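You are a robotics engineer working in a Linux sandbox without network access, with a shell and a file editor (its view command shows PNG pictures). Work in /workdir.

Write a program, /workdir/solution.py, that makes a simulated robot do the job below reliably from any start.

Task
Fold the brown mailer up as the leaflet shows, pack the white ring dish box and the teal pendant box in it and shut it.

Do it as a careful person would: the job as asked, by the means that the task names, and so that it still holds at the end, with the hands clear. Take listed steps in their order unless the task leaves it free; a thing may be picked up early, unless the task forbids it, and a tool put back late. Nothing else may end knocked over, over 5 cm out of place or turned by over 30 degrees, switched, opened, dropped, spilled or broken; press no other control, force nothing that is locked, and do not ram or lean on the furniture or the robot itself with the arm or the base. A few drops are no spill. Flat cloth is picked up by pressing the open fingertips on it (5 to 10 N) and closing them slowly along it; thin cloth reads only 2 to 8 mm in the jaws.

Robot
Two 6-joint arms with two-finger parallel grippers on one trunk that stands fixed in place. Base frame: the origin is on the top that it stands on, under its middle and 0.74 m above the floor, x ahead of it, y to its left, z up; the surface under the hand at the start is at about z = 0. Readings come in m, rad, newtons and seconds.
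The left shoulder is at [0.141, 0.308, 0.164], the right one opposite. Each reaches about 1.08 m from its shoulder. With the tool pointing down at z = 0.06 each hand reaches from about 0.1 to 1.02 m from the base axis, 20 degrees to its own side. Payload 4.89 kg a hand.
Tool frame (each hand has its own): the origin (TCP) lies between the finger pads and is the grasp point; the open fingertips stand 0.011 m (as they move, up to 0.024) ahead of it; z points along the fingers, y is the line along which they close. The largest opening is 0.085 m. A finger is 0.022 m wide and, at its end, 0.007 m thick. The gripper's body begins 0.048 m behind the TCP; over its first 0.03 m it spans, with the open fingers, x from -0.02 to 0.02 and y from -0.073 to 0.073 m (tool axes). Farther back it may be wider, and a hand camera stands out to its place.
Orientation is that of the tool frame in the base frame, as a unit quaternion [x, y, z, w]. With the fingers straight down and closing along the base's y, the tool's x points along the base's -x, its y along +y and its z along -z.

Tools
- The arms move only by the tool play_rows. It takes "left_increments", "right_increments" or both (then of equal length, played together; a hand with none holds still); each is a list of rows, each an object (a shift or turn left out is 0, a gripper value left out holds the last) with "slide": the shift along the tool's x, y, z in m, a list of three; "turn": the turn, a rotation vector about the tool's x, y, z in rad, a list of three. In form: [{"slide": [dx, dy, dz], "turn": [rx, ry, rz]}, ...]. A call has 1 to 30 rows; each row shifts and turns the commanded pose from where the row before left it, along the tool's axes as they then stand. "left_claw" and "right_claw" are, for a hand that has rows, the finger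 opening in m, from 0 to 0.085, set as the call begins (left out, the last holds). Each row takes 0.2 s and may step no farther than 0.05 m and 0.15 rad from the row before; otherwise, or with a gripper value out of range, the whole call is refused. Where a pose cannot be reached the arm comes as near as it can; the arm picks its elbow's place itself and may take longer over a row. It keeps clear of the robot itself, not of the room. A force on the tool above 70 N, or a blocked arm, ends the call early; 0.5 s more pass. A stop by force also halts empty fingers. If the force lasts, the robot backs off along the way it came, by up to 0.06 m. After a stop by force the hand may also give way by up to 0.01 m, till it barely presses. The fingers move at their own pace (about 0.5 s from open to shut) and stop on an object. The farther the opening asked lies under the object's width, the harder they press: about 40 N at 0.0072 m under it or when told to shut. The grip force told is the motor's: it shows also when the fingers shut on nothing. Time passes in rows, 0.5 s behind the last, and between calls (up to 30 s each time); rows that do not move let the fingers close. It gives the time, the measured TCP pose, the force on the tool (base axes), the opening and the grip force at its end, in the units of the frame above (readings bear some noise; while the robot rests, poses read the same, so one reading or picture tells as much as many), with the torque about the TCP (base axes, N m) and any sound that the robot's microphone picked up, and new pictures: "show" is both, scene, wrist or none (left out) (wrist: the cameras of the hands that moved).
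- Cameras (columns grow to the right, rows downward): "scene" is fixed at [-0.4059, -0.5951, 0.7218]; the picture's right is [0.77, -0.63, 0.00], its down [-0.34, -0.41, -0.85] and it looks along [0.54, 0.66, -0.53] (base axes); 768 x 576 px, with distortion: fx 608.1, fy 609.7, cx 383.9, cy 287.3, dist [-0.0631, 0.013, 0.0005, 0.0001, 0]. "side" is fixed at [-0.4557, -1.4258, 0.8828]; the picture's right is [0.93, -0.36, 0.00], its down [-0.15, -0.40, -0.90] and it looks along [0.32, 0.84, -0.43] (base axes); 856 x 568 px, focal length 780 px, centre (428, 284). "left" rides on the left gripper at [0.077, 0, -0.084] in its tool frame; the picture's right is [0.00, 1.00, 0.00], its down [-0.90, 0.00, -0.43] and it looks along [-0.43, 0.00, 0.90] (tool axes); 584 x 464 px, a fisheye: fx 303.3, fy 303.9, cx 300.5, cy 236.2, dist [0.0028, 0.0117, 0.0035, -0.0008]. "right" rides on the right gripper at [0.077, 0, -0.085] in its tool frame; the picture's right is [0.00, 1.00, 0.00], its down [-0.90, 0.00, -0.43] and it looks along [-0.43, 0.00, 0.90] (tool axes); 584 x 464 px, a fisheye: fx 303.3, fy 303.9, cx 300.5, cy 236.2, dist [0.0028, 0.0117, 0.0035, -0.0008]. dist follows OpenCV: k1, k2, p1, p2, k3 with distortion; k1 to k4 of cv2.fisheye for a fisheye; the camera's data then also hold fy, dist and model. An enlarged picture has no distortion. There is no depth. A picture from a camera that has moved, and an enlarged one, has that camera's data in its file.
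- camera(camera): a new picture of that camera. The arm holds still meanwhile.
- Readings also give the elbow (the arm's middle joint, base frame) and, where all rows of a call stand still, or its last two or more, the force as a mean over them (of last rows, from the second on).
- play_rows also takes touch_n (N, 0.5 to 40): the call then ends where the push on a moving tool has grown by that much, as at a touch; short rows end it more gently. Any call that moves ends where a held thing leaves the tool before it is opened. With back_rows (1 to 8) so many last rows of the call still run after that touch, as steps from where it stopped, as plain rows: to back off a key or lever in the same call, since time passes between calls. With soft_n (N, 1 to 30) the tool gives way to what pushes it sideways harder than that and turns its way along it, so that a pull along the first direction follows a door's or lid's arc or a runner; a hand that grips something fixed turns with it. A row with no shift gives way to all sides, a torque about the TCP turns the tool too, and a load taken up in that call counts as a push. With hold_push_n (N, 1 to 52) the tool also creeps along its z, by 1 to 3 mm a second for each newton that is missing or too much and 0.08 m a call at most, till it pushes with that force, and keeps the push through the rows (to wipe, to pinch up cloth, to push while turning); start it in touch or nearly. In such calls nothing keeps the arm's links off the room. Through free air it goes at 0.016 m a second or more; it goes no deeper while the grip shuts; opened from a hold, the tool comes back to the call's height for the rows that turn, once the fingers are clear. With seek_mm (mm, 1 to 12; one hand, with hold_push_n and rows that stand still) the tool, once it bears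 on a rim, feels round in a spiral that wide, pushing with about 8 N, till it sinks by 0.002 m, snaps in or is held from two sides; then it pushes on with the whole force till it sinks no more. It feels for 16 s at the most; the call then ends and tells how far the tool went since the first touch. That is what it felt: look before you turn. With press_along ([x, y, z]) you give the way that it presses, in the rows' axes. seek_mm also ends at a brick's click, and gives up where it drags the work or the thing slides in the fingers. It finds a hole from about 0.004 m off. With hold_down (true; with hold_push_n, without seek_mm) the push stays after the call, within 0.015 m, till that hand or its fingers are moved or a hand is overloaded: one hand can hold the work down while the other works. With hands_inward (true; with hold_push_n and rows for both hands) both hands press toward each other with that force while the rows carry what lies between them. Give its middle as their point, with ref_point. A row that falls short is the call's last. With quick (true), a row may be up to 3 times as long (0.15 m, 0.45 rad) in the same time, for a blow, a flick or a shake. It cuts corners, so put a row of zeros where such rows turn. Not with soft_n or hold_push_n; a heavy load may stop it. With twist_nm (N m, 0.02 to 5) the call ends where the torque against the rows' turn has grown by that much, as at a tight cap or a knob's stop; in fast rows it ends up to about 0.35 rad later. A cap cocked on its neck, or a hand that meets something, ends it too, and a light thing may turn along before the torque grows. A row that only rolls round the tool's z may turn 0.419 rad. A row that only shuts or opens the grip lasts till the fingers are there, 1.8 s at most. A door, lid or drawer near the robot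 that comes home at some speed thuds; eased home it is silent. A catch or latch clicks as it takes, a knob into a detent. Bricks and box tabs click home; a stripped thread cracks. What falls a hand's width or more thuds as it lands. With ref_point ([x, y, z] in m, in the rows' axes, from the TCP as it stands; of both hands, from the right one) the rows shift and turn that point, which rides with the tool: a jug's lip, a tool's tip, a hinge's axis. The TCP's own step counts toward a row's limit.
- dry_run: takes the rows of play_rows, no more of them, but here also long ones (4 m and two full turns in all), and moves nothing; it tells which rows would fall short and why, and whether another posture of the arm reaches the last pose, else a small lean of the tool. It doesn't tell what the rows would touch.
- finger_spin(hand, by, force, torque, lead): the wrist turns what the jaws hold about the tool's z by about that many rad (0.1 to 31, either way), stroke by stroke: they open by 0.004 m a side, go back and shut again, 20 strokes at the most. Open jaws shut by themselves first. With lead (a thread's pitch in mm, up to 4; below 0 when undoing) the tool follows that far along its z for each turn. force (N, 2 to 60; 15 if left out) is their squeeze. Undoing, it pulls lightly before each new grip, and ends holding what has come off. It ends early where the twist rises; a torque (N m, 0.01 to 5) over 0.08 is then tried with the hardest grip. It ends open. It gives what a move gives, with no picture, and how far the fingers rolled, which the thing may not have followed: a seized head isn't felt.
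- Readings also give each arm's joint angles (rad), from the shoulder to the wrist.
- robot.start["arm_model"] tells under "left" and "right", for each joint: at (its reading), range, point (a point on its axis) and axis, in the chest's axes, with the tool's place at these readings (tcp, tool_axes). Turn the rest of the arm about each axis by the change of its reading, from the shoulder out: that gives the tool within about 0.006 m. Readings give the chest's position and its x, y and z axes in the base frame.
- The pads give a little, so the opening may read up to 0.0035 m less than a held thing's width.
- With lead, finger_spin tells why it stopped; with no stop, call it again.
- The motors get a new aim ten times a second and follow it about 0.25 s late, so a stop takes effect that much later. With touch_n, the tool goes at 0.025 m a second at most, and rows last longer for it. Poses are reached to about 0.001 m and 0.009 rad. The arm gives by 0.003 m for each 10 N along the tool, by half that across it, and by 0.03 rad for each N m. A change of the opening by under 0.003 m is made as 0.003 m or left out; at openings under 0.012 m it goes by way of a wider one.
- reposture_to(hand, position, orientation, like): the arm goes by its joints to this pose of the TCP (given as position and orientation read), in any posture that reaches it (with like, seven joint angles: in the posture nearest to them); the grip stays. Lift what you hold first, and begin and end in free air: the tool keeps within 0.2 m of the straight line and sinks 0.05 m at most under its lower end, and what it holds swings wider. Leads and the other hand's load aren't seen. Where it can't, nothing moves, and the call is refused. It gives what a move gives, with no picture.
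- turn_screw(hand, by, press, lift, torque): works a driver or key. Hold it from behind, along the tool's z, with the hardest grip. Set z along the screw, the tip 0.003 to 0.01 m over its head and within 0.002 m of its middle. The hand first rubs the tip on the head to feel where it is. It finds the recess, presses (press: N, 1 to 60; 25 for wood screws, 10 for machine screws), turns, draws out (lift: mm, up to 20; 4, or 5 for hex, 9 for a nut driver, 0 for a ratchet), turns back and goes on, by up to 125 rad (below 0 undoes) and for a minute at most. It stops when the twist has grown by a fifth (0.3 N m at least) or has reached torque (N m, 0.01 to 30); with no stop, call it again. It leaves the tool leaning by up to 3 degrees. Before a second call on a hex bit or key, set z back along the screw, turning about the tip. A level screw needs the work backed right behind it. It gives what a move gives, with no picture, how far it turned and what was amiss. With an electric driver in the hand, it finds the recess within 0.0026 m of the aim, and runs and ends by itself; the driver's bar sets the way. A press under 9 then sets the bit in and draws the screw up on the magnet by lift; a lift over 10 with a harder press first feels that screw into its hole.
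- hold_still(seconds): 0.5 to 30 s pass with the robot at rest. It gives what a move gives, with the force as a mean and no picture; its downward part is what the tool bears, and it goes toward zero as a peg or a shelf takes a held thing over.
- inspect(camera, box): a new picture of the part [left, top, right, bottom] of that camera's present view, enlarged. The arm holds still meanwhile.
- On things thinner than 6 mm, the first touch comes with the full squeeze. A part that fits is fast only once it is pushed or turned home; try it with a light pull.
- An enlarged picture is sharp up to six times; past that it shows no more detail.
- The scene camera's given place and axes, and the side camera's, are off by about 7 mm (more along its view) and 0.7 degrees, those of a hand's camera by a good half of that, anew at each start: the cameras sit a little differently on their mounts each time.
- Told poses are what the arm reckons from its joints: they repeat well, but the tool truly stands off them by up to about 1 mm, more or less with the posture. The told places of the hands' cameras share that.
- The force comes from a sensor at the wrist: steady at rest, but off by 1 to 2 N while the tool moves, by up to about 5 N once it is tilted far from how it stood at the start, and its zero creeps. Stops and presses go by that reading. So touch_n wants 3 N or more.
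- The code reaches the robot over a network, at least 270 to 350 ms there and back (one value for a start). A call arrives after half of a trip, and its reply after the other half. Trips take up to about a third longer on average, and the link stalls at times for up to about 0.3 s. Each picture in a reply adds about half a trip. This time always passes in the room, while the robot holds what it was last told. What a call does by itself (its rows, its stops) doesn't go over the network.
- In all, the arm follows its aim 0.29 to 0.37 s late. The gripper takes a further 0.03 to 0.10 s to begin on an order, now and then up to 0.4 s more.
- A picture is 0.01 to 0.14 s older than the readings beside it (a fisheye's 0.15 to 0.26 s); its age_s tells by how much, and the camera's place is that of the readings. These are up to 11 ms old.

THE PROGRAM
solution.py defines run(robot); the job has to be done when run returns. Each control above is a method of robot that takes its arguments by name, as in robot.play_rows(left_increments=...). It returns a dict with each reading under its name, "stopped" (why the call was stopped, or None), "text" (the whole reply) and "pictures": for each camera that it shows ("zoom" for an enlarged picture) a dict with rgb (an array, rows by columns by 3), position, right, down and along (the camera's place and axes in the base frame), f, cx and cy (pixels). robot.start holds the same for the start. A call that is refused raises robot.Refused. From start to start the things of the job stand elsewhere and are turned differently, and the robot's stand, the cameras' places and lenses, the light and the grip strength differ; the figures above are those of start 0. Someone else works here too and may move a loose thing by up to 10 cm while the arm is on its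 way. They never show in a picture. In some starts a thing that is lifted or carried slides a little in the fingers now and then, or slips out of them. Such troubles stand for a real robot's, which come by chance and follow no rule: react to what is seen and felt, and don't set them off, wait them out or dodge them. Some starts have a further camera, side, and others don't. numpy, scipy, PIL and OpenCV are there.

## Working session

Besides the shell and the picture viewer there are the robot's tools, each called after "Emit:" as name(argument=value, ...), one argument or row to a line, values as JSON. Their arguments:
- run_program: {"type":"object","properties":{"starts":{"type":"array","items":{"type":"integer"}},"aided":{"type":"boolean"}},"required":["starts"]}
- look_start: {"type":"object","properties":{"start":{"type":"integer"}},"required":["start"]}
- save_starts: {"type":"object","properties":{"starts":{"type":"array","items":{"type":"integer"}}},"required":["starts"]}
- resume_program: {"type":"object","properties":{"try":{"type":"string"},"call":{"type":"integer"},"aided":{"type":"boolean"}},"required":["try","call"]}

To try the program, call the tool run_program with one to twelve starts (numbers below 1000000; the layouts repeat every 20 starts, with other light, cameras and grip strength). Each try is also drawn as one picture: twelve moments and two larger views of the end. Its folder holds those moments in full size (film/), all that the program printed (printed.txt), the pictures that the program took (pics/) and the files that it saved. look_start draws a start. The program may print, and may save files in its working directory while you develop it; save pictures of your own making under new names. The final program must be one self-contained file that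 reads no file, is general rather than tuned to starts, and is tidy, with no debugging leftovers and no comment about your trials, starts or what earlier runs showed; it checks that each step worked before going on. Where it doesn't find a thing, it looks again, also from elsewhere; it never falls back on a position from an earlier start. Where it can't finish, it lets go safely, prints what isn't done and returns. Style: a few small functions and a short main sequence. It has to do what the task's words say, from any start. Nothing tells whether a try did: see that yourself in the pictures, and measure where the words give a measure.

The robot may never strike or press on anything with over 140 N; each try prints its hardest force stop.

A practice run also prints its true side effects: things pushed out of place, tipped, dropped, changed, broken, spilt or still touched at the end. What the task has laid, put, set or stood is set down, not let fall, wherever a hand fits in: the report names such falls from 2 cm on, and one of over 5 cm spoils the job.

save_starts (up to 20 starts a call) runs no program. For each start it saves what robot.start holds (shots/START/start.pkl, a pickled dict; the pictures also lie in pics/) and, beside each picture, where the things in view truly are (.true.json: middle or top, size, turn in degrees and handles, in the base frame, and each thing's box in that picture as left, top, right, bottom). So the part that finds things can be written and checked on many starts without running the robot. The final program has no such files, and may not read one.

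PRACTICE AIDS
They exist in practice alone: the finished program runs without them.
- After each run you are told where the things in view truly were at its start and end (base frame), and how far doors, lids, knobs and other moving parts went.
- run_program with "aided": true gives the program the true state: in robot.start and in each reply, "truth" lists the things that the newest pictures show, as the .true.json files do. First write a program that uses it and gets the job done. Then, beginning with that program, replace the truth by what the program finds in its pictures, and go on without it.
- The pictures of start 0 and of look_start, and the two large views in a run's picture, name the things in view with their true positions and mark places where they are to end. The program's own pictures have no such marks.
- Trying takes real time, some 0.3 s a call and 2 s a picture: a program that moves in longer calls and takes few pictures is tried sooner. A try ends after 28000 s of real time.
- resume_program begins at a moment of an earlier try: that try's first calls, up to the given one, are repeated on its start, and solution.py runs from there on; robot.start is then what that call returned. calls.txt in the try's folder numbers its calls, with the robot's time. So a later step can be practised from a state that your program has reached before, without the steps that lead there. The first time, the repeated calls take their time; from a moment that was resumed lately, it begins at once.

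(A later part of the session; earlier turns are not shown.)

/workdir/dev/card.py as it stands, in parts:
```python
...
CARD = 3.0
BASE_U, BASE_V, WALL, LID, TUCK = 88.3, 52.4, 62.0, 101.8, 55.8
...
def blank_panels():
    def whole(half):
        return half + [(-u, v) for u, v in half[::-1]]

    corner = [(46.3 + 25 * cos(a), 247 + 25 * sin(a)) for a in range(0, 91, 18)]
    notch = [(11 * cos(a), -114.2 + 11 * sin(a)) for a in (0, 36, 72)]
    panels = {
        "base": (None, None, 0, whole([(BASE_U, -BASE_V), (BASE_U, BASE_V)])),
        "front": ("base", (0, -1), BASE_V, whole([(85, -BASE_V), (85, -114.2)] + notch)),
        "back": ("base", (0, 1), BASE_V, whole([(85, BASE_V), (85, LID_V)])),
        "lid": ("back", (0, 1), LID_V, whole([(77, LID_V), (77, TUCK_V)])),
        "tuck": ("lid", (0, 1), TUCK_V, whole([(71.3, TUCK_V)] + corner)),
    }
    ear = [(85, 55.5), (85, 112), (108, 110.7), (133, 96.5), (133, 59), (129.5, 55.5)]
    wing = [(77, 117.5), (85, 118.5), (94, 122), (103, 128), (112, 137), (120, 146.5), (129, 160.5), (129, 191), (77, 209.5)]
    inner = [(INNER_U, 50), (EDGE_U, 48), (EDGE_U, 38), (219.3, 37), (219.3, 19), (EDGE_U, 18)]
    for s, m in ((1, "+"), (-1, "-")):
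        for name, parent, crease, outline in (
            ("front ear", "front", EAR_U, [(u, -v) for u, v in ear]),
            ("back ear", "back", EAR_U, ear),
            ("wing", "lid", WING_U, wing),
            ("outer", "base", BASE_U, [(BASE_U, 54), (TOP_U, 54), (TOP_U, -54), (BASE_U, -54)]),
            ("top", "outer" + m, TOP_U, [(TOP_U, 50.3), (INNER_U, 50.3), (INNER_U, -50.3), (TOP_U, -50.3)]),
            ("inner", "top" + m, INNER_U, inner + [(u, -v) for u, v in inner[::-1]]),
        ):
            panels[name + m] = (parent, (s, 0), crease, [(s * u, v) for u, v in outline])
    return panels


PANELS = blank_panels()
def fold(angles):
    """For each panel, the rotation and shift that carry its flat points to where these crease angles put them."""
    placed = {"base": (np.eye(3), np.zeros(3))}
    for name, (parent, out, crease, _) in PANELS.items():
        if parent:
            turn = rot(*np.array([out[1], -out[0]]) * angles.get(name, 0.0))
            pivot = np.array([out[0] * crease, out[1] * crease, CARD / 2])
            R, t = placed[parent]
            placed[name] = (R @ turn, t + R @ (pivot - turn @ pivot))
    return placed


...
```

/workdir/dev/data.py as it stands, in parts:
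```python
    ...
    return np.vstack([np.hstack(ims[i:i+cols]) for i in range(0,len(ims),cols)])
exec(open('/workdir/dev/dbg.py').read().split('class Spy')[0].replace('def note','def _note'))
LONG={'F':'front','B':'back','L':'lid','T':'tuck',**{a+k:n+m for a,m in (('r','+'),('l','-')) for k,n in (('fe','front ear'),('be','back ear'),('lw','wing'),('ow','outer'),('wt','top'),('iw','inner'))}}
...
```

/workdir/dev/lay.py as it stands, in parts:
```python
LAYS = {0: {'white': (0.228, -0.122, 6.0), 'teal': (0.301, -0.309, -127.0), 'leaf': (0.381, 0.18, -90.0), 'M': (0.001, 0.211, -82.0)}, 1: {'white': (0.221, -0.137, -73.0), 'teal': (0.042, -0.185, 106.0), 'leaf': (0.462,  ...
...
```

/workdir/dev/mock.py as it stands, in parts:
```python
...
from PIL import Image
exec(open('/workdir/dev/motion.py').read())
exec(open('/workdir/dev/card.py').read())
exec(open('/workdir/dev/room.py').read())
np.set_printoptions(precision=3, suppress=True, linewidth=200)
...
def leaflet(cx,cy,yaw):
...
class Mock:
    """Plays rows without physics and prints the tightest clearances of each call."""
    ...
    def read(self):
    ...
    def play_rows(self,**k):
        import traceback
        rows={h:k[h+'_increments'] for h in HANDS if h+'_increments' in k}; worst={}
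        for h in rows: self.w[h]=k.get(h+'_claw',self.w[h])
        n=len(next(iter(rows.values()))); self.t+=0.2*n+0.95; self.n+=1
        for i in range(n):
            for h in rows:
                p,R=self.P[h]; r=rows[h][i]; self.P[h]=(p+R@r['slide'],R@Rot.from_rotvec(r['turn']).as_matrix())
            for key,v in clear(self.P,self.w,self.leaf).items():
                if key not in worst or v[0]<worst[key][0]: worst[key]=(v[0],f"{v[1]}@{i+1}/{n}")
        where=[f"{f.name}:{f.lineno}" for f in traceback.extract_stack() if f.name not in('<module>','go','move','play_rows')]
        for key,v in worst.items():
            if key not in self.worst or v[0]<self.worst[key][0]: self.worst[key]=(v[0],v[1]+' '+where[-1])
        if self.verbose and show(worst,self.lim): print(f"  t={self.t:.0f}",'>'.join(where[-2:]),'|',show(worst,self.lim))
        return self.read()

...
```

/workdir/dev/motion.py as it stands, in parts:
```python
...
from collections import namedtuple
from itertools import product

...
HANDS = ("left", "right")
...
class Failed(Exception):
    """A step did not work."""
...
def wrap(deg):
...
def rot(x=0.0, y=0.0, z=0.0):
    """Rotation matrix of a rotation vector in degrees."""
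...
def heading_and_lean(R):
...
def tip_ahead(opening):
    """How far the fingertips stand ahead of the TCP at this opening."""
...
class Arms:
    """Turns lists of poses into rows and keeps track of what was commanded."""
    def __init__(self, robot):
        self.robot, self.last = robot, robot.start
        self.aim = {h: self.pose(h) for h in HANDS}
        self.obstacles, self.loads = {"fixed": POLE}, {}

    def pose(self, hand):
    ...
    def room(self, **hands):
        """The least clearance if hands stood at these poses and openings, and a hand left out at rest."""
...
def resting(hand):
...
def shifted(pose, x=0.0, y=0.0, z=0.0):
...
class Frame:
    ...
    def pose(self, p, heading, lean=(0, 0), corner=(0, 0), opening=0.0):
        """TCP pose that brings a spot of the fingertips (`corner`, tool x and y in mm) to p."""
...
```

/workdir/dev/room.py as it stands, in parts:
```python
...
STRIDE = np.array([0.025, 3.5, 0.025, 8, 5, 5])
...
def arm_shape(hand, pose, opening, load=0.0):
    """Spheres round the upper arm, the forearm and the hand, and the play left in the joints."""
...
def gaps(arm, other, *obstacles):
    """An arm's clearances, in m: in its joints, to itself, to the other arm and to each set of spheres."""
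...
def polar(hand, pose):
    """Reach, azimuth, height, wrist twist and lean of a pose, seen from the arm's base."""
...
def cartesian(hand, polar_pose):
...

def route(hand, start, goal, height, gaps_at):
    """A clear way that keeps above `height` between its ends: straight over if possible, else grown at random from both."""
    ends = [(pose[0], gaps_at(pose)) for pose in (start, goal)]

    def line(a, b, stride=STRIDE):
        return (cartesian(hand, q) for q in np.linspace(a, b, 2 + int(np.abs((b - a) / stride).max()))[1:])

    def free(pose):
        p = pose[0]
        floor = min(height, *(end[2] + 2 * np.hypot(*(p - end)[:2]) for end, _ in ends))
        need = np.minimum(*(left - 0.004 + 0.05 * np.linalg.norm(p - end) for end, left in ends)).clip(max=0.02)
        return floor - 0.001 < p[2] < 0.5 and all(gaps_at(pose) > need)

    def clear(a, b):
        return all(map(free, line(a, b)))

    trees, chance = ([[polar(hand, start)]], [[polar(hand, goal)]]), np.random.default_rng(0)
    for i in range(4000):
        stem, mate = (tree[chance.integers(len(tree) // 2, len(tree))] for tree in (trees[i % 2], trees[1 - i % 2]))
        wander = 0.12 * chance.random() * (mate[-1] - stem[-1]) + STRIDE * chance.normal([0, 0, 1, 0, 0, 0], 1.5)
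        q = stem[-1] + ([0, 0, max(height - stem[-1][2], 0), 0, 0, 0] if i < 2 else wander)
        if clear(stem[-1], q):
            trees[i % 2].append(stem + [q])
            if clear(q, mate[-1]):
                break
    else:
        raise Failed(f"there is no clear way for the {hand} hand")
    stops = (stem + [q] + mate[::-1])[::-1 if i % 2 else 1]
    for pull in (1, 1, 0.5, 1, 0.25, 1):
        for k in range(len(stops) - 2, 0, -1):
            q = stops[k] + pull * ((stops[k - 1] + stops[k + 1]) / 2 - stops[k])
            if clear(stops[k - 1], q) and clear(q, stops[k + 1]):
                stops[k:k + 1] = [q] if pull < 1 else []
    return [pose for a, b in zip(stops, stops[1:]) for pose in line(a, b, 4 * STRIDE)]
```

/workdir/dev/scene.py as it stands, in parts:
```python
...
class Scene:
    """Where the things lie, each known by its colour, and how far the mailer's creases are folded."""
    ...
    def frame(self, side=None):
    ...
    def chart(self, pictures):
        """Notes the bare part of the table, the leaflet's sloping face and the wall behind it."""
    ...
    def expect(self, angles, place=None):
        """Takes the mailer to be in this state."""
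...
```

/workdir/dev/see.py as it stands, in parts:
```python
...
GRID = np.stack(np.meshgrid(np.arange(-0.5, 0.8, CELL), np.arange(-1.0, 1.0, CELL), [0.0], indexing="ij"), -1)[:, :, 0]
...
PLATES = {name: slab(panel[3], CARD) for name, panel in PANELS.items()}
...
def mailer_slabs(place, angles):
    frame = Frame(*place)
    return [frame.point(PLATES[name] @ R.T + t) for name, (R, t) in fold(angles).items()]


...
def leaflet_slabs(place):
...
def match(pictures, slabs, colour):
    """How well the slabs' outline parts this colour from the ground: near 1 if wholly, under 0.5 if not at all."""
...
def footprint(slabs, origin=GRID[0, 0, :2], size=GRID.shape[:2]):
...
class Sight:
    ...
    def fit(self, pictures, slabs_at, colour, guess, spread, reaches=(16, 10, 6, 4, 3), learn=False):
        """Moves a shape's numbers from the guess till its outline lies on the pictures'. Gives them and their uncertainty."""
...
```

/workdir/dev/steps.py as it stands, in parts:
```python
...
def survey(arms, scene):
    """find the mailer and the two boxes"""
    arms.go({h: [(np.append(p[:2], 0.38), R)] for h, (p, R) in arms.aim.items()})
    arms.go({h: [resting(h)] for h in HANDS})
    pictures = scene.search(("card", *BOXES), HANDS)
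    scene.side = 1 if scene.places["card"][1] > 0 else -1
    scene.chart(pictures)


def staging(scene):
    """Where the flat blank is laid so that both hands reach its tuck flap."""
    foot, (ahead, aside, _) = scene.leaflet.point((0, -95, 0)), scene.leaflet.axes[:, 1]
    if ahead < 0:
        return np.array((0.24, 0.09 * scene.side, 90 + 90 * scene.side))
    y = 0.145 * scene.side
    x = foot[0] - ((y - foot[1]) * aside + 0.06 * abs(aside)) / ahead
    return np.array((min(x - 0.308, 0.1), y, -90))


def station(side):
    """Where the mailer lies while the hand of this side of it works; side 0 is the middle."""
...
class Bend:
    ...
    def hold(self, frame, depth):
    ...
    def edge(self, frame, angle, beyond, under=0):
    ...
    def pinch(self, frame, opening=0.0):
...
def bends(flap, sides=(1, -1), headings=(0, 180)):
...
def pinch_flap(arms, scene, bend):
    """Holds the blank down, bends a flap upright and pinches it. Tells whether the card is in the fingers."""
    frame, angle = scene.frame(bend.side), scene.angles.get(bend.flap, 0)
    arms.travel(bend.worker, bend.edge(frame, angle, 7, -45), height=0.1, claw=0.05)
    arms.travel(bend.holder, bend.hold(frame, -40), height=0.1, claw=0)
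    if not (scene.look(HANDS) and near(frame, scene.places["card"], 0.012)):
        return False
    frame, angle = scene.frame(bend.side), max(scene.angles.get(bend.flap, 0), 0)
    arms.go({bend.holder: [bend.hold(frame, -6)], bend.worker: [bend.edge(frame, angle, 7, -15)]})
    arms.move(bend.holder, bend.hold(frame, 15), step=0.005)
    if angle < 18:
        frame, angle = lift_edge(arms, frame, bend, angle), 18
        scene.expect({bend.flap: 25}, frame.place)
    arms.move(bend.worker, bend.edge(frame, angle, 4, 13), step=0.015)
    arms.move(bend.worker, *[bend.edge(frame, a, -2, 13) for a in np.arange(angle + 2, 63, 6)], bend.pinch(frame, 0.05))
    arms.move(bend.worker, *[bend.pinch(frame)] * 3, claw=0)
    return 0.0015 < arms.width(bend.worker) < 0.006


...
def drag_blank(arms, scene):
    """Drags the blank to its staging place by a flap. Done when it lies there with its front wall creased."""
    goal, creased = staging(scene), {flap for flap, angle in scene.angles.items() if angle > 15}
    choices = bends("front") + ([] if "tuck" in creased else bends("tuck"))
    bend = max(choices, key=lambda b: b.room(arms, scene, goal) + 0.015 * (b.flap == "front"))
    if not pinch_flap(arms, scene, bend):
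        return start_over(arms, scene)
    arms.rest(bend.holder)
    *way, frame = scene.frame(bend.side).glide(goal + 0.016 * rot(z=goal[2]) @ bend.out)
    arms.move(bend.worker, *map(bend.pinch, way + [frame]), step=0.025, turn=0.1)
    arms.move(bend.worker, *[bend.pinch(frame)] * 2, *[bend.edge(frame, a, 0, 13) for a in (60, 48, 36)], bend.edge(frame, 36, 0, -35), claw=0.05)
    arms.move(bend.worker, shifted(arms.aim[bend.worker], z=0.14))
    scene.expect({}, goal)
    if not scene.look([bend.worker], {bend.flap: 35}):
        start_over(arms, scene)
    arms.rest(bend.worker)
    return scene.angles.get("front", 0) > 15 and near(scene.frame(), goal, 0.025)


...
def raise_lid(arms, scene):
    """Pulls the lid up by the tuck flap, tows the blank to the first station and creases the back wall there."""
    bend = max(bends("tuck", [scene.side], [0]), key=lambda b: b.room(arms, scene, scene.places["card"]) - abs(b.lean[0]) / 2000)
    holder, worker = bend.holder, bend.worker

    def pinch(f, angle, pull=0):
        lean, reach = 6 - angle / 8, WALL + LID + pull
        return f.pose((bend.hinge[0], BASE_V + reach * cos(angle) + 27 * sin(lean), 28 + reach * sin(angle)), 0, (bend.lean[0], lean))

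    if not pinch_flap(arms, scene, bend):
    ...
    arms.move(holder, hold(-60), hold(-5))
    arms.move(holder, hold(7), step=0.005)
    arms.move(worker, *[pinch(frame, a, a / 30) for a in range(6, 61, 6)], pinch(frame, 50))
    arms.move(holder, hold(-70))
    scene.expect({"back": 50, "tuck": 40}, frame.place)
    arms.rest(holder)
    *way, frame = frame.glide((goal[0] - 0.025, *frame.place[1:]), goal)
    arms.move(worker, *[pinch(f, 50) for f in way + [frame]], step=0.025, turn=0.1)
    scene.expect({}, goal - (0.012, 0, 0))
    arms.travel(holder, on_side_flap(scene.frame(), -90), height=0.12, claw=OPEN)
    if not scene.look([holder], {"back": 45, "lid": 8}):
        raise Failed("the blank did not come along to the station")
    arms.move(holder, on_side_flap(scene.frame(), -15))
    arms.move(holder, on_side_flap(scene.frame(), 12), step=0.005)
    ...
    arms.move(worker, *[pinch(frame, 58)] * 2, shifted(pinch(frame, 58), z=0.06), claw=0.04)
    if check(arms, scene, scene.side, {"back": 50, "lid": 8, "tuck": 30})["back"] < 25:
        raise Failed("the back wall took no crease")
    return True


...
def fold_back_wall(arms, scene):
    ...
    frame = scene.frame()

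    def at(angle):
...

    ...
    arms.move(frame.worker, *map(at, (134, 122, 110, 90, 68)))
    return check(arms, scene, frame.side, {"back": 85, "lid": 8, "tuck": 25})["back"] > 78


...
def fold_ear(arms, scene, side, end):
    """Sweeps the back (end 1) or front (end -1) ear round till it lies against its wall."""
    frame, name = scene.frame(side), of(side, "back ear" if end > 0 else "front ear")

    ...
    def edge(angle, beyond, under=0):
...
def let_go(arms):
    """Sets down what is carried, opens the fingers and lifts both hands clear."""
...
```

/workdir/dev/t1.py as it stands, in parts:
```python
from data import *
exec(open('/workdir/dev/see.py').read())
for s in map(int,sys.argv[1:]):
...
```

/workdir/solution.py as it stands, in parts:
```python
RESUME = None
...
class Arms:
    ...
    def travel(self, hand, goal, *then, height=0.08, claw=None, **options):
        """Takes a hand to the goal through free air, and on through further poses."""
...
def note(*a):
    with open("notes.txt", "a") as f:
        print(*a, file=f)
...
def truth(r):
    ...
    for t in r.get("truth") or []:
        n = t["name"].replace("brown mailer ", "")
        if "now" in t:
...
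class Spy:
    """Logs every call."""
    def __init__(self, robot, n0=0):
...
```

```bash
cd /workdir && ./nt runs/028_start0 | cut -c1-170 | head -16; ./nt runs/026_start0 | cut -c1-150 | head -12;  ./nt runs/027_start0 | cut -c1-150 | head -12
```

```text
#54 behind lid t=169.2 L[ 2 -6 33]e8.8 R[0 0 0]e1.1 B=46.7 F=40.4 M=(0.203,-0.118,0.004,-90.0,2) T=15.7 llw=-5.3 low=-6.4 lwt=5.1
#55 back over t=174.6 L[ 2 -6 33]e8.8 R[-1 -6 20]e5.8 B=140.8 M=(0.203,-0.118,0.002,-90.0,0) lbe=-7.1 rbe=-6.2
#56 back held t=195.7 L[ 2 -5 33]e8.8 R[-1 1 8]e2.4 B=143.2 lbe=-14.8 rbe=-14.8
#57 back free t=198.0 L[ 3 -6 34]e8.8 R[ 0 -1 0]e1.3 B=85.8 M=(0.202,-0.118,0.002,-90.0,0)
#58 before front t=202.8 L[ 3 -6 33]e8.8 R[-1 0 0]e0.0
#59 front over t=207.3 L[ 3 -5 32]e8.8 R[-1 -8 8]e2.2 F=139.8 M=(0.204,-0.118,0.002,-90.0,0) lfe=-5.7 rfe=-4.9
#60 front held t=228.3 L[ 2 -5 33]e8.6 R[-1 -4 6]e1.2 F=141.1 lfe=-9.6 rfe=-9.6
#61 front free t=230.6 L[ 2 -4 33]e8.6 R[-1 0 -1]e1.1 F=84.1
 STOPPED 64 stopped in row 2 (left hand): the held thing left the tool; the commanded pose is now the measured one
#65 swapped t=237.9 L[0 0 1]e0.5 R[-1 -9 38]e11.2 B=84.6 M=(0.205,-0.117,0.002,-90.0,0)
#67 ear over t=247.0 L[1 0 2]e0.5 R[-3 -7 39]e11.2 B=76.0 lbe=154.2
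#69 ear free t=255.1 L[0 0 1]e1.0 R[-3 -6 39]e11.2 M=(0.205,-0.117,0.002,-89.0,0) lbe=90.1
#71 ear over t=262.4 L[1 1 1]e1.1 R[-3 -5 39]e11.3 F=80.2 lfe=153.3
#73 ear free t=270.2 L[0 0 1]e1.1 R[-2 -5 38]e11.1 lfe=89.4
#75 edge t=274.9 L[11 0 8]e3.0 R[-2 -5 38]e11.1
#76 edge t=276.3 L[9 2 6]e2.2 R[-2 -4 38]e11.1
#55 back 120 t=173.6 L[ 2 -6 33]e8.8 R[-4 2 9]e3.9 B=119.9 F=40.4 L=-29.1 M=(0.203,-0.118,0.002,-90.0,0) T=63.5 lbe=-8.0 llw=-5.3
#56 back 126 t=175.0 L[ 3 -6 33]e8.8 R[-2 0 11]e3.6 B=122.5 L=-34.4 T=75.9
#57 back 131 t=176.5 L[ 3 -6 33]e8.8 R[-3 1 9]e3.2 B=127.8 L=-39.8
#58 back 136 t=177.9 L[ 2 -6 33]e8.7 R[-2 0 8]e2.9 B=133.1 L=-45.2
#59 back 141 t=179.3 L[ 2 -6 34]e8.7 R[-2 1 10]e4.0 B=136.7 L=-48.7
#60 back 146 t=180.8 L[ 2 -6 33]e8.7 R[-2 3 14]e5.3 B=140.1 L=-52.2 lbe=-6.4 rbe=-6.1
#61 back free t=183.4 L[ 3 -6 33]e8.8 R[0 0 0]e1.9 B=77.1 L=-19.8 T=40.1 lbe=2.7
#63 held 10 t=196.7 L[ 2 -5 33]e8.7 R[-2 2 10]e3.2 B=142.2 L=-54.7 T=77.6 lbe=-12.6 rbe=-12.6
#64 back free t=199.1 L[ 2 -6 33]e8.8 R[-1 -1 0]e1.5 B=82.5 L=-24.5 T=42.2
#66 held 30 t=232.4 L[ 3 -5 32]e8.7 R[-2 -1 10]e2.5 B=146.0 L=-61.5 T=56.6 lbe=-23.0 rbe=-23.0
#67 back free t=234.9 L[ 3 -5 32]e8.7 R[0 0 0]e2.0 B=92.4 L=-28.9 M=(0.203,-0.118,0.002,-90.0,1) T=42.3 lbe=-5.1 rbe=-9.9
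#70 held 60 t=299.0 L[ 4 -3 30]e8.6 R[-3 -1 10]e3.1 B=146.0 L=-61.7 M=(0.203,-0.118,0.002,-90.0,0) T=57.2 lbe=-23.4 rbe=-23.4
#54 behind lid t=169.2 L[ 2 -6 33]e8.8 R[0 0 0]e1.1 B=46.7 F=40.4 M=(0.203,-0.118,0.004,-90.0,2) T=15.7 llw=-5.3 low=-6.4 lwt=5.1 arm_model:{'left': {
#55 back over t=174.7 L[ 2 -6 34]e8.8 R[ 1 -7 21]e5.7 B=140.8 M=(0.203,-0.118,0.002,-90.0,0) lbe=-7.1 rbe=-6.2
#56 back held t=195.7 L[ 2 -6 33]e8.7 R[-1 1 7]e2.5 B=143.1 lbe=-14.5 rbe=-14.5
 STOPPED 57 stopped in row 3 (left hand): the held thing left the tool; the commanded pose is now the measured one
#57 failed t=197.7 L[1 0 4]e0.0 R[0 0 0]e0.0 B=110.9 M=(0.201,-0.118,0.002,-90.0,0) stopped:stopped in row 3 (left hand): the held thing left the tool
```

```bash
cd /workdir && python3 - <<'E'
s=open('dev/card.py').read()
s=s.replace('"base": (None, None, 0,','"base": ("table", (0, 1), -BASE_V,')
a=s.index('    placed = {"base"'); b=s.index('    return placed')
s=s[:a]+'''    placed = {"table": (np.eye(3), np.zeros(3))}
    for name, (parent, out, crease, _) in PANELS.items():
        turn = rot(*np.array([out[1], -out[0]]) * angles.get(name, 0.0))
        pivot = np.array([out[0] * crease, out[1] * crease, CARD / 2])
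        R, t = placed[parent]
        placed[name] = (R @ turn, t + R @ (pivot - turn @ pivot))
'''+s[b:]
open('dev/card.py','w').write(s)
s=open('dev/see.py').read()
s=s.replace("for name, (R, t) in fold(angles).items()]","for name, (R, t) in fold(angles).items() if name in PLATES]")
open('dev/see.py','w').write(s)
s=open('dev/motion.py').read()
s=s.replace("from itertools import product","from contextlib import suppress\nfrom functools import partial\nfrom itertools import product, starmap")
open('dev/motion.py','w').write(s)
s=open('dev/steps.py').read()
s=s.replace('scene.expect({}, goal - (0.012, 0, 0))','scene.expect({}, station(-scene.side))').replace('{"back": 45, "lid": 8}','{"base": 10, "back": 28, "lid": 7, "tuck": 48}').replace('{"back": 50, "lid": 8, "tuck": 30}','{"base": 1, "back": 47, "lid": 6, "tuck": 16}').replace('{"back": 85, "lid": 8, "tuck": 25}','{"back": 85, "lid": 6, "tuck": 16}').replace('{bend.flap: 35}','{bend.flap: 44}')
open('dev/steps.py','w').write(s)
E
cat >> dev/scene.py <<'E'

    def measure(self, pictures, loose):
        def slabs_at(x):
            return mailer_slabs(x[:3], dict(zip(PANELS, x[3:])))

        guess = np.r_[self.places["card"], [self.angles.get(name, 0) for name in PANELS]]
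        spread = np.r_[0.01, 0.01, 3, [12 if name in loose else 1 for name in PANELS]]
        x, _ = self.sight.fit(pictures, slabs_at, "card", guess, spread, (24, 16, 10, 6, 4, 3))
        if match(pictures, slabs_at(x), "card") < 0.75:
            return False
        self.expect(dict(zip(PANELS, x[3:])), x[:3])
        return True
E
cat > dev/dbg.py <<'E'


import pickle, time, traceback, base64, copy
np.set_printoptions(precision=3, suppress=True, linewidth=200)

def note(*a):
    with open("notes.txt", "a") as f:
        print(*a, file=f)

SHORT = {"front wall": "F", "back wall": "B", "lid": "L", "tuck flap": "T"}
LONG = {'F':'front','B':'back','L':'lid','T':'tuck',**{a+k:n+m for a,m in (('r','+'),('l','-')) for k,n in (('fe','front ear'),('be','back ear'),('lw','wing'),('ow','outer'),('wt','top'),('iw','inner'))}}
def truth(r):
    out = {}
    for t in r.get("truth") or []:
        n = t["name"].replace("brown mailer ", "")
        if "now" in t:
            out[SHORT.get(n) or "".join(w[0] for w in n.split())] = t["now"]
        elif n == "brown mailer":
            out["M"] = (*t["centre"], t["yaw"], t.get("tilt"))
        elif n.startswith(("white", "teal")):
            out[n.split()[0]] = (*t["centre"], t["yaw"], t.get("tilt"))
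    return out

def where():
    st = [f for f in traceback.extract_stack() if f.filename == traceback.extract_stack()[-1].filename and f.name not in
          ("where", "call", "go", "move", "travel", "wait", "shoot", "look", "<listcomp>", "<genexpr>", "attempt", "run", "staged", "spy_measure", "spy_find", "check", "rest")]
    return f"{st[-1].name}:{st[-1].lineno}" if st else "?"

class Spy:
    """Logs every call."""
    def __init__(self, robot, n0=0):
        self._r, self.start, self.Refused, self.n, self.T, self.said = robot, robot.start, robot.Refused, n0, truth(robot.start), {}
    def __getattr__(self, name):
        def call(**kw):
            r = getattr(self._r, name)(**kw)
            self.n += 1
            self.T.update(truth(r))
            new = {k: v for k, v in self.T.items() if (self.said.get(k) != v if isinstance(v, tuple) else abs(self.said.get(k, 0) - v) > 2)}
            self.said.update(new)
            s = " ".join(f"{k}={v}".replace(" ", "") for k, v in sorted(new.items()))
            if name != "camera":
                f = lambda h: f"{h[0].upper() if h + '_increments' in kw else h[0]}{np.round(r[h + '_contact_force']).astype(int).tolist()}w{1000 * r[h + '_grip_width']:.1f}".replace(" ", "")
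                extra = [f"{k}:{str(v)[:110]}" for k, v in r.items() if v and (k in ("stopped", "heard") or "reach" in k)]
                note(f"#{self.n} {where()} t={r['t']}", f("left"), f("right"), s, *extra)
            elif s:
                note(f"#{self.n} cam", s)
            with open("log.pkl", "ab") as fh: pickle.dump((self.n, name, kw, {k: v for k, v in r.items() if k != "pictures"}), fh)
            return r
        return call

def keep(kind, scene, pictures, **more):
    shots = [(p.hand, {**p.shot, "rgb": cv2.imencode(".png", np.uint8(p.shot["rgb"]))[1]}) for p in pictures]
    with open("looks.pkl", "ab") as fh:
        pickle.dump(dict(kind=kind, n=scene.arms.robot.n, where=where(), shots=shots, places=scene.places, angles=scene.angles, mounts=scene.sight.mounts, sureness=scene.sight.sureness,
                         T=scene.arms.robot.T, hands={h: (scene.arms.pose(h), scene.arms.width(h)) for h in HANDS}, **more), fh)

_measure, _find, _run = Scene.measure, Scene.find, run
def spy_measure(self, pictures, loose):
    keep("measure", self, pictures, loose=list(loose))
    ok, T = _measure(self, pictures, loose), self.arms.robot.T
    if "M" in T:
        M = np.array(T["M"])[[0, 1, 3]]
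        e = self.places["card"] - M
        note("   LOOK", where(), ok, np.round([1000 * e[0], 1000 * e[1], wrap(e[2])], 1), *[f"{k}:{self.angles.get(n, 0):.0f}/{T[k]:.0f}" for k, n in LONG.items() if k in T and (n in loose and len(loose) < 6 or abs(self.angles.get(n, 0) - T[k]) > 5)])
        if OVERRIDE:
            self.expect({"base": T["M"][4], **{n: T[k] for k, n in LONG.items() if k in T}}, M)
            return True
    else:
        note("   LOOK", where(), ok, self.places["card"], *[f"{k}:{self.angles.get(n, 0):.0f}" for k, n in LONG.items() if n in loose or k in "BFLT"])
    return ok
def spy_find(self, colour, pictures, *a, **k):
    if colour == "card" or len(pictures) < 10: keep("find", self, pictures, colour=colour)
    ok, T = _find(self, colour, pictures, *a, **k), self.arms.robot.T
    note("   FIND", where(), colour, ok, self.places.get(colour), T.get(colour, T.get("M")))
    return ok
Scene.measure, Scene.find = spy_measure, spy_find

def stage(step):
    def staged(arms, scene):
        global RESUME
        if RESUME:
            if step.__name__ != RESUME["stage"]: return
            st = pickle.loads(base64.b64decode(RESUME["state"])); RESUME = None
            arms.aim, arms.obstacles = st["aim"], st["obstacles"]
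            arms.robot.T = {**st["T"], **arms.robot.T} if arms.robot.T else {}
            vars(scene).update(st["scene"]); vars(scene.sight).update(st["sight"])
            scene.table = np.unpackbits(scene.table, count=GRID[..., 0].size).reshape(GRID.shape[:2]) > 0
        sc = {k: v for k, v in vars(scene).items() if k not in ("arms", "sight")}
        if sc["table"] is not None: sc["table"] = np.packbits(sc["table"])
        pickle.dump(dict(n=arms.robot.n, aim=arms.aim, obstacles=arms.obstacles, scene=sc, sight=vars(scene.sight), T=arms.robot.T), open(f"stage_{step.__name__}.pkl", "wb"))
        note("== STAGE", step.__name__, arms.robot.n)
        try:
            step(arms, scene)
        except Exception as e:
            note("FAILED", repr(e), [f"{f.name}:{f.lineno}" for f in traceback.extract_tb(e.__traceback__) if f.name not in ("attempt", "<genexpr>")][1:])
            raise
        if step.__name__ == UNTIL: raise Failed("until")
    staged.__doc__ = step.__name__
    return staged
STEPS = tuple(map(stage, STEPS))

def run(robot):
    _run(Spy(robot, RESUME["n"] if RESUME else 0))
E
cat > mk <<'E'
#!/usr/bin/env python3
"""mk [-r try stage] [-o] [-u stage] [-f] [extra files] -> solution.py   (-o truth overrides looks, -f final: no harness)"""
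import sys, pickle, os, py_compile, base64
os.chdir('/workdir')
a = sys.argv[1:]
def opt(k, n):
    if k not in a: return None
    i = a.index(k); v = a[i + 1:i + 1 + n]; del a[i:i + 1 + n]; return v or True
r, o, u, f = opt('-r', 2), opt('-o', 0), opt('-u', 1), opt('-f', 0)
src = "".join(open(f'dev/{n}.py').read() for n in ['motion', 'card', 'room', 'see', 'scene', 'steps'] + a)
if not f:
    res = None
    if r:
        raw = open(f'runs/{r[0]}/stage_{r[1]}.pkl', 'rb').read()
        res = dict(stage=r[1], n=pickle.loads(raw)['n'], state=base64.b64encode(raw).decode()); print('resume at call', res['n'])
    src += f"\nRESUME, OVERRIDE, UNTIL = {res!r}, {bool(o)}, {u and u[0]!r}\n" + open('dev/dbg.py').read()
open('solution.py', 'w').write(src)
py_compile.compile('solution.py', doraise=True)
E
cat > dev/m1.py <<'E'
"""Whole job without physics, with a scene that is always as expected."""
import sys,time; sys.path.insert(0,'/workdir/dev')
from mock import *
for f in ('see','scene','steps'): exec(compile(open(f'/workdir/dev/{f}.py').read(),f,'exec'))
exec(open('/workdir/dev/old/lay.py').read().split('def layout')[0])
for k,v in {7:(-0.244,-0.068,100),10:(-0.208,-0.312,88),13:(-0.196,-0.164,96),8:(-0.2,-0.2,90),17:(-0.2,-0.2,90)}.items(): LAYS[k]['leaf']=v
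EDGE={0:.576,1:.624,5:.68,7:-.434,10:-.385,12:.62,13:-.388,15:.628,19:.68}
def setup(s,**k):
    L=LAYS[s]; arms=Arms(Mock({h:resting(h) for h in HANDS},leaflet(*L['leaf']),**k)); sc=Scene(arms)
    sc.places={'card':np.array(L['M']),'white':np.array(L['white']),'teal':np.array(L['teal'])}; sc.side=1 if L['M'][1]>0 else -1
    e=EDGE.get(s,L['leaf'][0]+np.sign(L['leaf'][0])*0.165); X,Y=GRID[...,0]*np.sign(e),GRID[...,1]*sc.side
    T=np.float32((X<abs(e))&(X>abs(e)-.75)&(Y>-.485)&(Y<.83)&~footprint(leaflet_slabs(L['leaf'])))
    g=globals(); g['likeliest']=lambda *a:(L['leaf'],1); g['plan_view']=lambda *a:T
    sc.chart([]); sc.shoot=lambda *h:list(h); sc.measure=lambda *a:True; sc.look=lambda h,e=(),**k:sc.expect(e) or True
    def find(c,hs,*a):
        if arms.robot.drop: sc.places[c]=arms.robot.drop; arms.robot.drop=None; sc.places[c]=np.array(sc.places[c])
        return True
    sc.find=find; arms.robot.drop=None
    def width(h):
        import traceback; fs=traceback.extract_stack(limit=3); w=arms.robot.w[h]
        return arms.loads.get(h) or {'pinch_flap':.003,'roll_side':.009}.get(fs[-2].name,w)
    arms.width=width
    play=arms.robot.play_rows
    def pr(**k):
        for h in HANDS:
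            if 0.07<k.get(h+'_claw',0)<0.076:
                p,R=arms.robot.P[h]; q=p+R[:,2]*tip_ahead(.053); arms.robot.drop=(q[0],q[1],heading_and_lean(R)[0]); print('   park',h,np.round(arms.robot.drop,3),np.round(heading_and_lean(R)[1]))
        return play(**k)
    arms.robot.play_rows=pr
    return arms,sc
if __name__=='__main__':
    n=len(STEPS)
    if sys.argv[1][0]=='-': n=-int(sys.argv.pop(1))
    for s in map(int,sys.argv[1:]):
        t0=time.time(); arms,sc=setup(s,lim=0.008); print(s)
        try:
            for st in STEPS[1:n]: st(arms,sc)
            let_go(arms)
        except Failed as e:
            import traceback; print('   FAILED',e,[f"{f.name}:{f.lineno}" for f in traceback.extract_tb(e.__traceback__)][1:])
        print('   t',round(arms.robot.t),'calls',arms.robot.n,'cpu',round(time.time()-t0),flush=True)
E
sed -i "s/if f.name not in('<module>','go','move','play_rows')/if f.name not in('<module>','go','move','play_rows','pr')/" dev/mock.py
cd dev && python3 m1.py 0
```

```text
0
   park right [  0.412  -0.256 -90.   ] [-0. -0.]
   park right [  0.34   -0.376 -90.   ] [-0. 15.]
  t=253 fold_ear:350>travel:128 | l leaf 2 pad@6/6
  t=257 <genexpr>:5>fold_ear:351 | l leaf 0 body@3/16
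  t=268 fold_ear:350>travel:128 | l elbow 3 @8/8
  t=346 fold_ear:350>travel:128 | r leaf 3 pad@6/6
  t=350 <genexpr>:5>fold_ear:351 | r leaf 1 follower@3/16
  t=361 fold_ear:350>travel:128 | r elbow 3 @8/8
   t 567 calls 199 cpu 52
```

```bash
cd /workdir/dev && export OMP_NUM_THREADS=1 OPENBLAS_NUM_THREADS=1 && (timeout 570 python3 m1.py 1 2 3 4 5 6 7 8 9 > ../tmp/m_a.txt 2>&1 & timeout 570 python3 m1.py 10 11 12 13 14 15 16 17 18 19 > ../tmp/m_b.txt 2>&1; wait); cat ../tmp/m_a.txt ../tmp/m_b.txt | grep -v "fold_ear.*elbow [2-7] " | cut -c1-170
```

```text
1
   park right [  0.34   -0.328 -90.   ] [-0. -0.]
   park right [ -0.044  -0.16  -90.   ] [-0. 15.]
   t 606 calls 210 cpu 58
2
   park right [  0.472  -0.244 -90.   ] [-0. 15.]
   t 545 calls 186 cpu 40
3
   park right [ -0.032  -0.16  -90.   ] [-0. 15.]
   park right [  0.46  -0.16 -90.  ] [0. 0.]
   t 561 calls 197 cpu 45
4
   park right [ -0.044  -0.16  -90.   ] [-0.  0.]
   park right [  0.34   -0.328 -90.   ] [-0. 30.]
   t 561 calls 196 cpu 48
5
   park right [  0.34   -0.328 -90.   ] [-0. -0.]
   park right [  0.436  -0.232 -90.   ] [-0. 30.]
  t=84 <genexpr>:5>drag_blank:217 | l pole -3 cyl/pole@6/6
  t=86 <genexpr>:5>drag_blank:218 | l pole -3 cyl/pole@1/7
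  t=88 <genexpr>:5>drag_blank:219 | l pole 3 cyl/pole@1/4
   t 560 calls 198 cpu 40
6
   park right [  0.46  -0.16 -90.  ] [-0. -0.]
   park right [ -0.044  -0.16  -90.   ] [-0. -0.]
   t 571 calls 198 cpu 42
7
  t=11 park_box:96>pick_up:69 | l pole 4 follower/plate@1/2
   park left [-0.092  0.176 90.   ] [-0. -0.]
   park left [-0.188  0.272 90.   ] [ -0. -15.]
   FAILED there is no clear way for the right hand ['bring_blank:271', 'attempt:5', '<genexpr>:5', 'drag_blank:213', 'pinch_flap:186', 'travel:127', 'route:98']
   t 58 calls 25 cpu 15
8
   park left [-0.092  0.176 90.   ] [-0. -0.]
   park left [-0.188  0.272 90.   ] [-0.  0.]
   t 568 calls 198 cpu 41
9
   park right [  0.46  -0.16 -90.  ] [-0. -0.]
   park right [  0.34   -0.328 -90.   ] [-0. -0.]
   t 556 calls 196 cpu 51
10
   park left [-0.092  0.188 -0.   ] [-30.   0.]
   park left [-0.188  0.284 90.   ] [ -0. -30.]
   t 576 calls 199 cpu 59
11
   park right [  0.46  -0.16 -90.  ] [-0. -0.]
   park right [  0.34   -0.328 -90.   ] [-0. 30.]
   t 560 calls 196 cpu 48
12
   park right [  0.412  -0.256 -90.   ] [0. 0.]
   park right [ -0.068  -0.172 -90.   ] [ 0. 15.]
   t 568 calls 197 cpu 48
13
   park right [ -0.092   0.188 180.   ] [-0. -0.]
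   park left [-0.188  0.284 90.   ] [-0. -0.]
   FAILED there is no clear way for the right hand ['bring_blank:271', 'attempt:5', '<genexpr>:5', 'drag_blank:213', 'pinch_flap:186', 'travel:127', 'route:98']
   t 72 calls 27 cpu 19
14
   park left [ -0.092  -0.184 180.   ] [15. -0.]
   park right [  0.34   -0.328 -90.   ] [-0. -0.]
   t 585 calls 199 cpu 83
15
   t 527 calls 176 cpu 44
16
   park right [  0.46  -0.16 -90.  ] [-0. -0.]
   park right [  0.34   -0.328 -90.   ] [-0. -0.]
   t 562 calls 196 cpu 37
17
   park left [-0.092  0.176 90.   ] [0. 0.]
   park left [-0.188  0.272 90.   ] [ -0. -15.]
   t 565 calls 198 cpu 40
18
   park right [  0.34   -0.328 -90.   ] [-0. 15.]
   park right [  0.46  -0.16 -90.  ] [ 0. -0.]
   t 556 calls 196 cpu 44
19
   park right [  0.46  -0.16 -90.  ] [-0. -0.]
   park right [  0.34   -0.328 -90.   ] [-0. -0.]
   t 602 calls 208 cpu 56
```

```bash
cd /workdir/dev && export OMP_NUM_THREADS=1 && cat > p2.py <<'E'
from m1 import *
for s in range(20):
    arms,sc=setup(s); goal=staging(sc)
    out=[]
    for flap in ('front','tuck'):
        b=max(bends(flap),key=lambda b:b.room(arms,sc,goal)); fr=sc.frame(b.side)
        H=arm_shape(b.holder,b.hold(fr,-40),0); W=arm_shape(b.worker,b.edge(fr,0,7,-45),0.05)
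        out.append(f"{flap} {b.worker[0]} {1000*b.room(arms,sc,goal):.0f} H{np.round(1000*gaps(H,W,arms.obstacles['fixed'])).astype(int).tolist()}")
    sc.places['card']=goal
    b=max(bends("tuck", [sc.side], [0]), key=lambda b: b.room(arms, sc, goal) - abs(b.lean[0]) / 2000)
    print(s,*out,'| lid',round(1000*b.room(arms,sc,goal)),b.lean[0],b.hinge[0],'| front2',round(1000*max(b.room(arms,sc,goal) for b in bends('front'))))
E
python3 p2.py
```

```text
0 front l 34 H[87, 371, 87, 42, 40, 85] tuck r -1 H[37, 45, 69, 66, 72, 113] | lid 10 0 34.0 | front2 37
1 front l -8 H[169, 318, 81, 155, 138, 56] tuck r 30 H[124, 194, 76, 125, 119, 38] | lid 17 0 -34.0 | front2 50
2 front l 19 H[69, 373, 81, 28, 25, 106] tuck r 24 H[57, 91, 69, 58, 54, 145] | lid 21 0 34.0 | front2 50
3 front l 19 H[44, 376, 81, 21, 21, 106] tuck r 14 H[54, 86, 69, 49, 45, 163] | lid 13 0 -34.0 | front2 50
4 front l 31 H[115, 366, 87, 81, 74, 121] tuck r 30 H[115, 167, 72, 75, 77, 56] | lid 25 0 34.0 | front2 48
5 front l 1 H[137, 347, 81, 113, 106, 96] tuck r 7 H[114, 178, 76, 110, 104, 84] | lid 22 0 -34.0 | front2 50
6 front l 39 H[119, 361, 87, 88, 80, 102] tuck r 34 H[70, 119, 76, 82, 82, 86] | lid 18 0 -34.0 | front2 50
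7 front l 31 H[48, 145, 87, 102, 113, 40] tuck r -23 H[120, 361, 75, 6, 3, 97] | lid 51 0 -34.0 | front2 51
8 front r 35 H[200, 250, 81, 127, 90, 48] tuck r -10 H[100, 357, 75, 36, 34, 84] | lid 51 0 -34.0 | front2 51
9 front l 30 H[130, 356, 81, 74, 70, 106] tuck r 40 H[106, 163, 76, 89, 89, 77] | lid 36 0 34.0 | front2 48
10 front r 30 H[130, 316, 78, 39, 32, 45] tuck r -48 H[175, 344, 75, 155, 116, 125] | lid 51 0 -34.0 | front2 51
11 front l 30 H[82, 376, 87, 39, 39, 96] tuck r 15 H[103, 140, 69, 65, 60, 91] | lid 29 0 34.0 | front2 50
12 front l 25 H[38, 358, 78, 34, 27, 133] tuck r 10 H[89, 93, 69, 24, 24, 109] | lid 15 0 34.0 | front2 39
13 front l 32 H[52, 119, 87, 88, 91, 69] tuck r -16 H[48, 378, 81, -5, -5, 108] | lid 51 0 -34.0 | front2 51
14 front l 38 H[107, 367, 87, 74, 70, 115] tuck l 14 H[181, 334, 75, 79, 26, 30] | lid 29 0 34.0 | front2 39
15 front r 32 H[32, 361, 78, 61, 52, 127] tuck l 12 H[70, 87, 69, 47, 43, 142] | lid 16 0 -34.0 | front2 45
16 front l 28 H[65, 372, 81, 54, 49, 129] tuck r 14 H[43, 84, 69, 61, 56, 170] | lid 24 0 34.0 | front2 48
17 front r 40 H[218, 258, 81, 126, 72, 61] tuck r -16 H[93, 363, 75, 27, 27, 100] | lid 51 0 -34.0 | front2 51
18 front l 33 H[71, 330, 78, 57, 48, 83] tuck l 28 H[239, 271, 72, 101, 14, 49] | lid 32 0 34.0 | front2 48
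19 front l 12 H[129, 350, 81, 98, 92, 98] tuck r 40 H[87, 149, 76, 108, 102, 113] | lid 36 0 34.0 | front2 48
```

```bash
cd /workdir && python3 - <<'E'
s=open('dev/steps.py').read()
s=s.replace('''    arms.travel(bend.worker, bend.edge(frame, angle, 7, -45), height=0.1, claw=0.05)
    arms.travel(bend.holder, bend.hold(frame, -40), height=0.1, claw=0)
''','''    hovers = (bend.edge(frame, angle, 7, -45), bend.worker, 0.05), (bend.hold(frame, -40), bend.holder, 0)
    for pose, hand, claw in sorted(hovers, key=lambda hover: hover[0][0][0]):
        arms.travel(hand, pose, height=0.1, claw=claw)
''')
s=s.replace('''    bend = max(choices, key=lambda b: b.room(arms, scene, goal) + 0.015 * (b.flap == "front"))''','''    bend = max(choices, key=lambda b: b.room(arms, scene, goal) * (3 if b.flap == "front" else 1))''')
open('dev/steps.py','w').write(s)
E
cd dev; export OMP_NUM_THREADS=1; (python3 m1.py -3 7 13 5 0 1 10 > ../tmp/m_a.txt & python3 m1.py -3 8 17 15 19 3 12 > ../tmp/m_b.txt; wait); cat ../tmp/m_[ab].txt | grep -v park; cd ..; ./mk -o; wc solution.py
```

```text
7
   FAILED there is no clear way for the right hand ['bring_blank:272', 'attempt:5', '<genexpr>:5', 'drag_blank:216', 'rest:133', 'travel:127', 'route:98']
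   t 81 calls 35 cpu 14
13
   FAILED there is no clear way for the right hand ['bring_blank:272', 'attempt:5', '<genexpr>:5', 'drag_blank:216', 'rest:133', 'travel:127', 'route:98']
   t 94 calls 37 cpu 18
5
   t 212 calls 81 cpu 23
0
   t 180 calls 71 cpu 27
1
   t 218 calls 82 cpu 26
10
   FAILED there is no clear way for the right hand ['bring_blank:272', 'attempt:5', '<genexpr>:5', 'drag_blank:214', 'pinch_flap:187', 'travel:127', 'route:98']
   t 57 calls 26 cpu 11
8
   t 179 calls 70 cpu 16
17
   t 177 calls 70 cpu 16
15
   t 137 calls 50 cpu 16
19
   t 215 calls 80 cpu 24
3
   t 174 calls 69 cpu 19
12
   t 180 calls 69 cpu 19
 1302  8145 64282 solution.py
```

```bash
cd /workdir && python3 - <<'E'
s=open('dev/room.py').read()
a=s.index('def route(')
s=s[:a]+'''def line(a, b, stride=STRIDE):
    return np.linspace(a, b, 2 + int(np.abs((b - a) / stride).max()))[1:]


def grow(tree, target, free):
    """Extends the tree's nearest branch toward the target as far as the way is free, and gives that branch."""
    branch = tree[cdist([b[-1] / STRIDE for b in tree], [target / STRIDE]).argmin()]
    reached = list(takewhile(free, line(branch[-1], target)))
    tree += [branch + [q] for q in reached[::-4]]
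    return branch + reached[-1:]


def straighten(stops, free):
    for pull in (1, 1, 0.5, 1, 0.5, 0.25, 1):
        for k in range(len(stops) - 2, 0, -1):
            q = stops[k] + pull * ((stops[k - 1] + stops[k + 1]) / 2 - stops[k])
            if all(map(free, [*line(stops[k - 1], q), *line(q, stops[k + 1])])):
                stops[k:k + 1] = [q] if pull < 1 else []
    return stops


def route(hand, start, goal, height, gaps_at):
    """A clear way that keeps above `height` between its ends: straight over if possible, else grown at random from both."""
    ends = [(pose[0], gaps_at(pose)) for pose in (start, goal)]

    def free(q):
        p, R = cartesian(hand, q)
        floor = min(height, *(end[2] + 2 * np.hypot(*(p - end)[:2]) for end, _ in ends))
        need = np.minimum(*(left - 0.004 + 0.05 * np.linalg.norm(p - end) for end, left in ends)).clip(max=0.02)
        return p[2] > floor - 0.001 and all(gaps_at((p, R)) > need)

    first, last, chance = polar(hand, start), polar(hand, goal), np.random.default_rng(0)
    trees = [[first]], [[last]]
    for i in range(1500):
        target = first + (last - first) * chance.random(6) + STRIDE * chance.normal(0, 3, 6) if i > 1 else trees[i][0][0].copy()
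        target[2] = chance.uniform(height, 0.5) if i > 1 else max(height, target[2])
        branch = grow(trees[i % 2], target, free)
        mate = grow(trees[1 - i % 2], branch[-1], free)
        if np.allclose(branch[-1], mate[-1]):
            stops = straighten((branch + mate[::-1])[::-1 if i % 2 else 1], free)
            return [cartesian(hand, q) for a, b in zip(stops, stops[1:]) for q in line(a, b, 4 * STRIDE)]
    raise Failed(f"there is no clear way for the {hand} hand")
'''
open('dev/room.py','w').write(s)
s=open('dev/motion.py').read()
s=s.replace("product, starmap","product, starmap, takewhile")
open('dev/motion.py','w').write(s)
s=open('dev/m1.py').read()
s=s.replace("def setup(","""_route,_grow=route,grow; CNT=[0]
def grow(*a): CNT[0]+=1; return _grow(*a)
def route(*a):
    import traceback
    CNT[0]=0; w=_route(*a)
    if CNT[0]>150 or len(w)>16: print('   route',CNT[0]//2,'iters',len(w),'poses',[f.name for f in traceback.extract_stack()][-4:-2])
    return w
def setup(""")
open('dev/m1.py','w').write(s)
E
cd dev; export OMP_NUM_THREADS=1; (python3 m1.py 7 13 5 0 1 10 > ../tmp/m_a.txt & python3 m1.py 8 14 15 19 3 12 > ../tmp/m_b.txt; wait); cat ../tmp/m_[ab].txt | grep -v "park \|fold_ear.*elbow [2-7] "; cd ..; ./mk -o; wc solution.py
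```

```text
7
  t=11 park_box:96>pick_up:69 | l pole 4 follower/plate@1/2
   FAILED there is no clear way for the right hand ['bring_blank:272', 'attempt:5', '<genexpr>:5', 'drag_blank:216', 'rest:133', 'travel:127', 'route:113']
   t 81 calls 35 cpu 12
13
   FAILED there is no clear way for the right hand ['bring_blank:272', 'attempt:5', '<genexpr>:5', 'drag_blank:216', 'rest:133', 'travel:127', 'route:113']
   t 94 calls 36 cpu 12
5
   t 602 calls 210 cpu 43
0
  t=254 fold_ear:351>travel:128 | l leaf 2 pad@6/6
  t=258 <genexpr>:5>fold_ear:352 | l leaf 0 body@3/16
  t=347 fold_ear:351>travel:128 | r leaf 3 pad@6/6
  t=351 <genexpr>:5>fold_ear:352 | r leaf 1 follower@3/16
   t 568 calls 199 cpu 49
1
   t 608 calls 211 cpu 55
10
   FAILED there is no clear way for the right hand ['bring_blank:272', 'attempt:5', '<genexpr>:5', 'drag_blank:214', 'pinch_flap:187', 'travel:127', 'route:113']
   t 55 calls 25 cpu 10
8
   t 568 calls 198 cpu 40
14
   t 581 calls 198 cpu 53
15
   t 525 calls 176 cpu 38
19
   t 603 calls 208 cpu 48
3
   t 561 calls 197 cpu 42
12
   t 568 calls 198 cpu 53
 1310  8181 64607 solution.py
```

```bash
cd /workdir/dev && export OMP_NUM_THREADS=1 && cat > p3.py <<'E'
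from m1 import *
for s in (7,10):
    arms,sc=setup(s); goal=staging(sc)
    b=max(bends('front'),key=lambda b:b.room(arms,sc,goal)); fr=sc.frame(b.side)
    H=b.hold(fr,15); W=b.pinch(fr)
    if s==10: H=b.hold(fr,-40); W=b.edge(fr,0,7,-45)
    R,L=(H,W) if b.holder=='right' else (W,H)
    print(s,b.holder,polar('right',R),polar('right',L),polar('right',resting('right')),polar('left',L))
    o=arm_shape('left',L,0); q=polar('right',R)
    for z in (0,.05,.1,.2,.3,.4,.5):
        print(z,np.round(1000*gaps(arm_shape('right',shifted(R,z=z),0),o,arms.obstacles['fixed'])))
    print([ (x.worker,round(1000*x.room(arms,sc,goal))) for x in [max(bends('front',[k]),key=lambda b:b.room(arms,sc,goal)) for k in (1,-1)]])
E
python3 p3.py
```

```text
7 right [  0.29   83.135   0.014 -83.135 -32.      0.   ] [ 0.322 63.338  0.052 26.662  6.    -0.   ] [  0.384 -51.34    0.36   51.34   -0.     -0.   ] [  0.571 -75.32    0.052 165.32    6.     -0.   ]
0 [ 26. 146.  48.  49.  90.  39.]
0.05 [ 45. 146.  47.  68.  75.  38.]
0.1 [ 74. 141.  31.  72.  68.  66.]
0.2 [113. 161.  63.  96.  40.  70.]
0.3 [113. 213.  74. 143.  35.  76.]
0.4 [113. 283. 103. 143.  80.  84.]
0.5 [113. 314. 175. 143. 160.  95.]
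[('right', 14), ('left', 31)]
10 left [ 0.425 51.438  0.068 73.562  4.915  3.441] [  0.288  61.474   0.07  -26.474 -26.216   6.059] [  0.384 -51.34    0.36   51.34   -0.     -0.   ] [  0.603 -76.8     0.07  111.8   -26.216   6.059]
0 [156. 267.  78.  32.  39. 217.]
0.05 [156. 266.  70.  32.  37. 226.]
0.1 [156. 271.  83.  32.  31. 236.]
0.2 [156. 293. 137.  32.  62. 250.]
0.3 [156. 309. 181.  32.  98. 250.]
0.4 [144. 307. 235.  32. 167. 242.]
0.5 [ 56. 264. 297.  32. 228. 224.]
[('right', 30), ('left', 29)]
```

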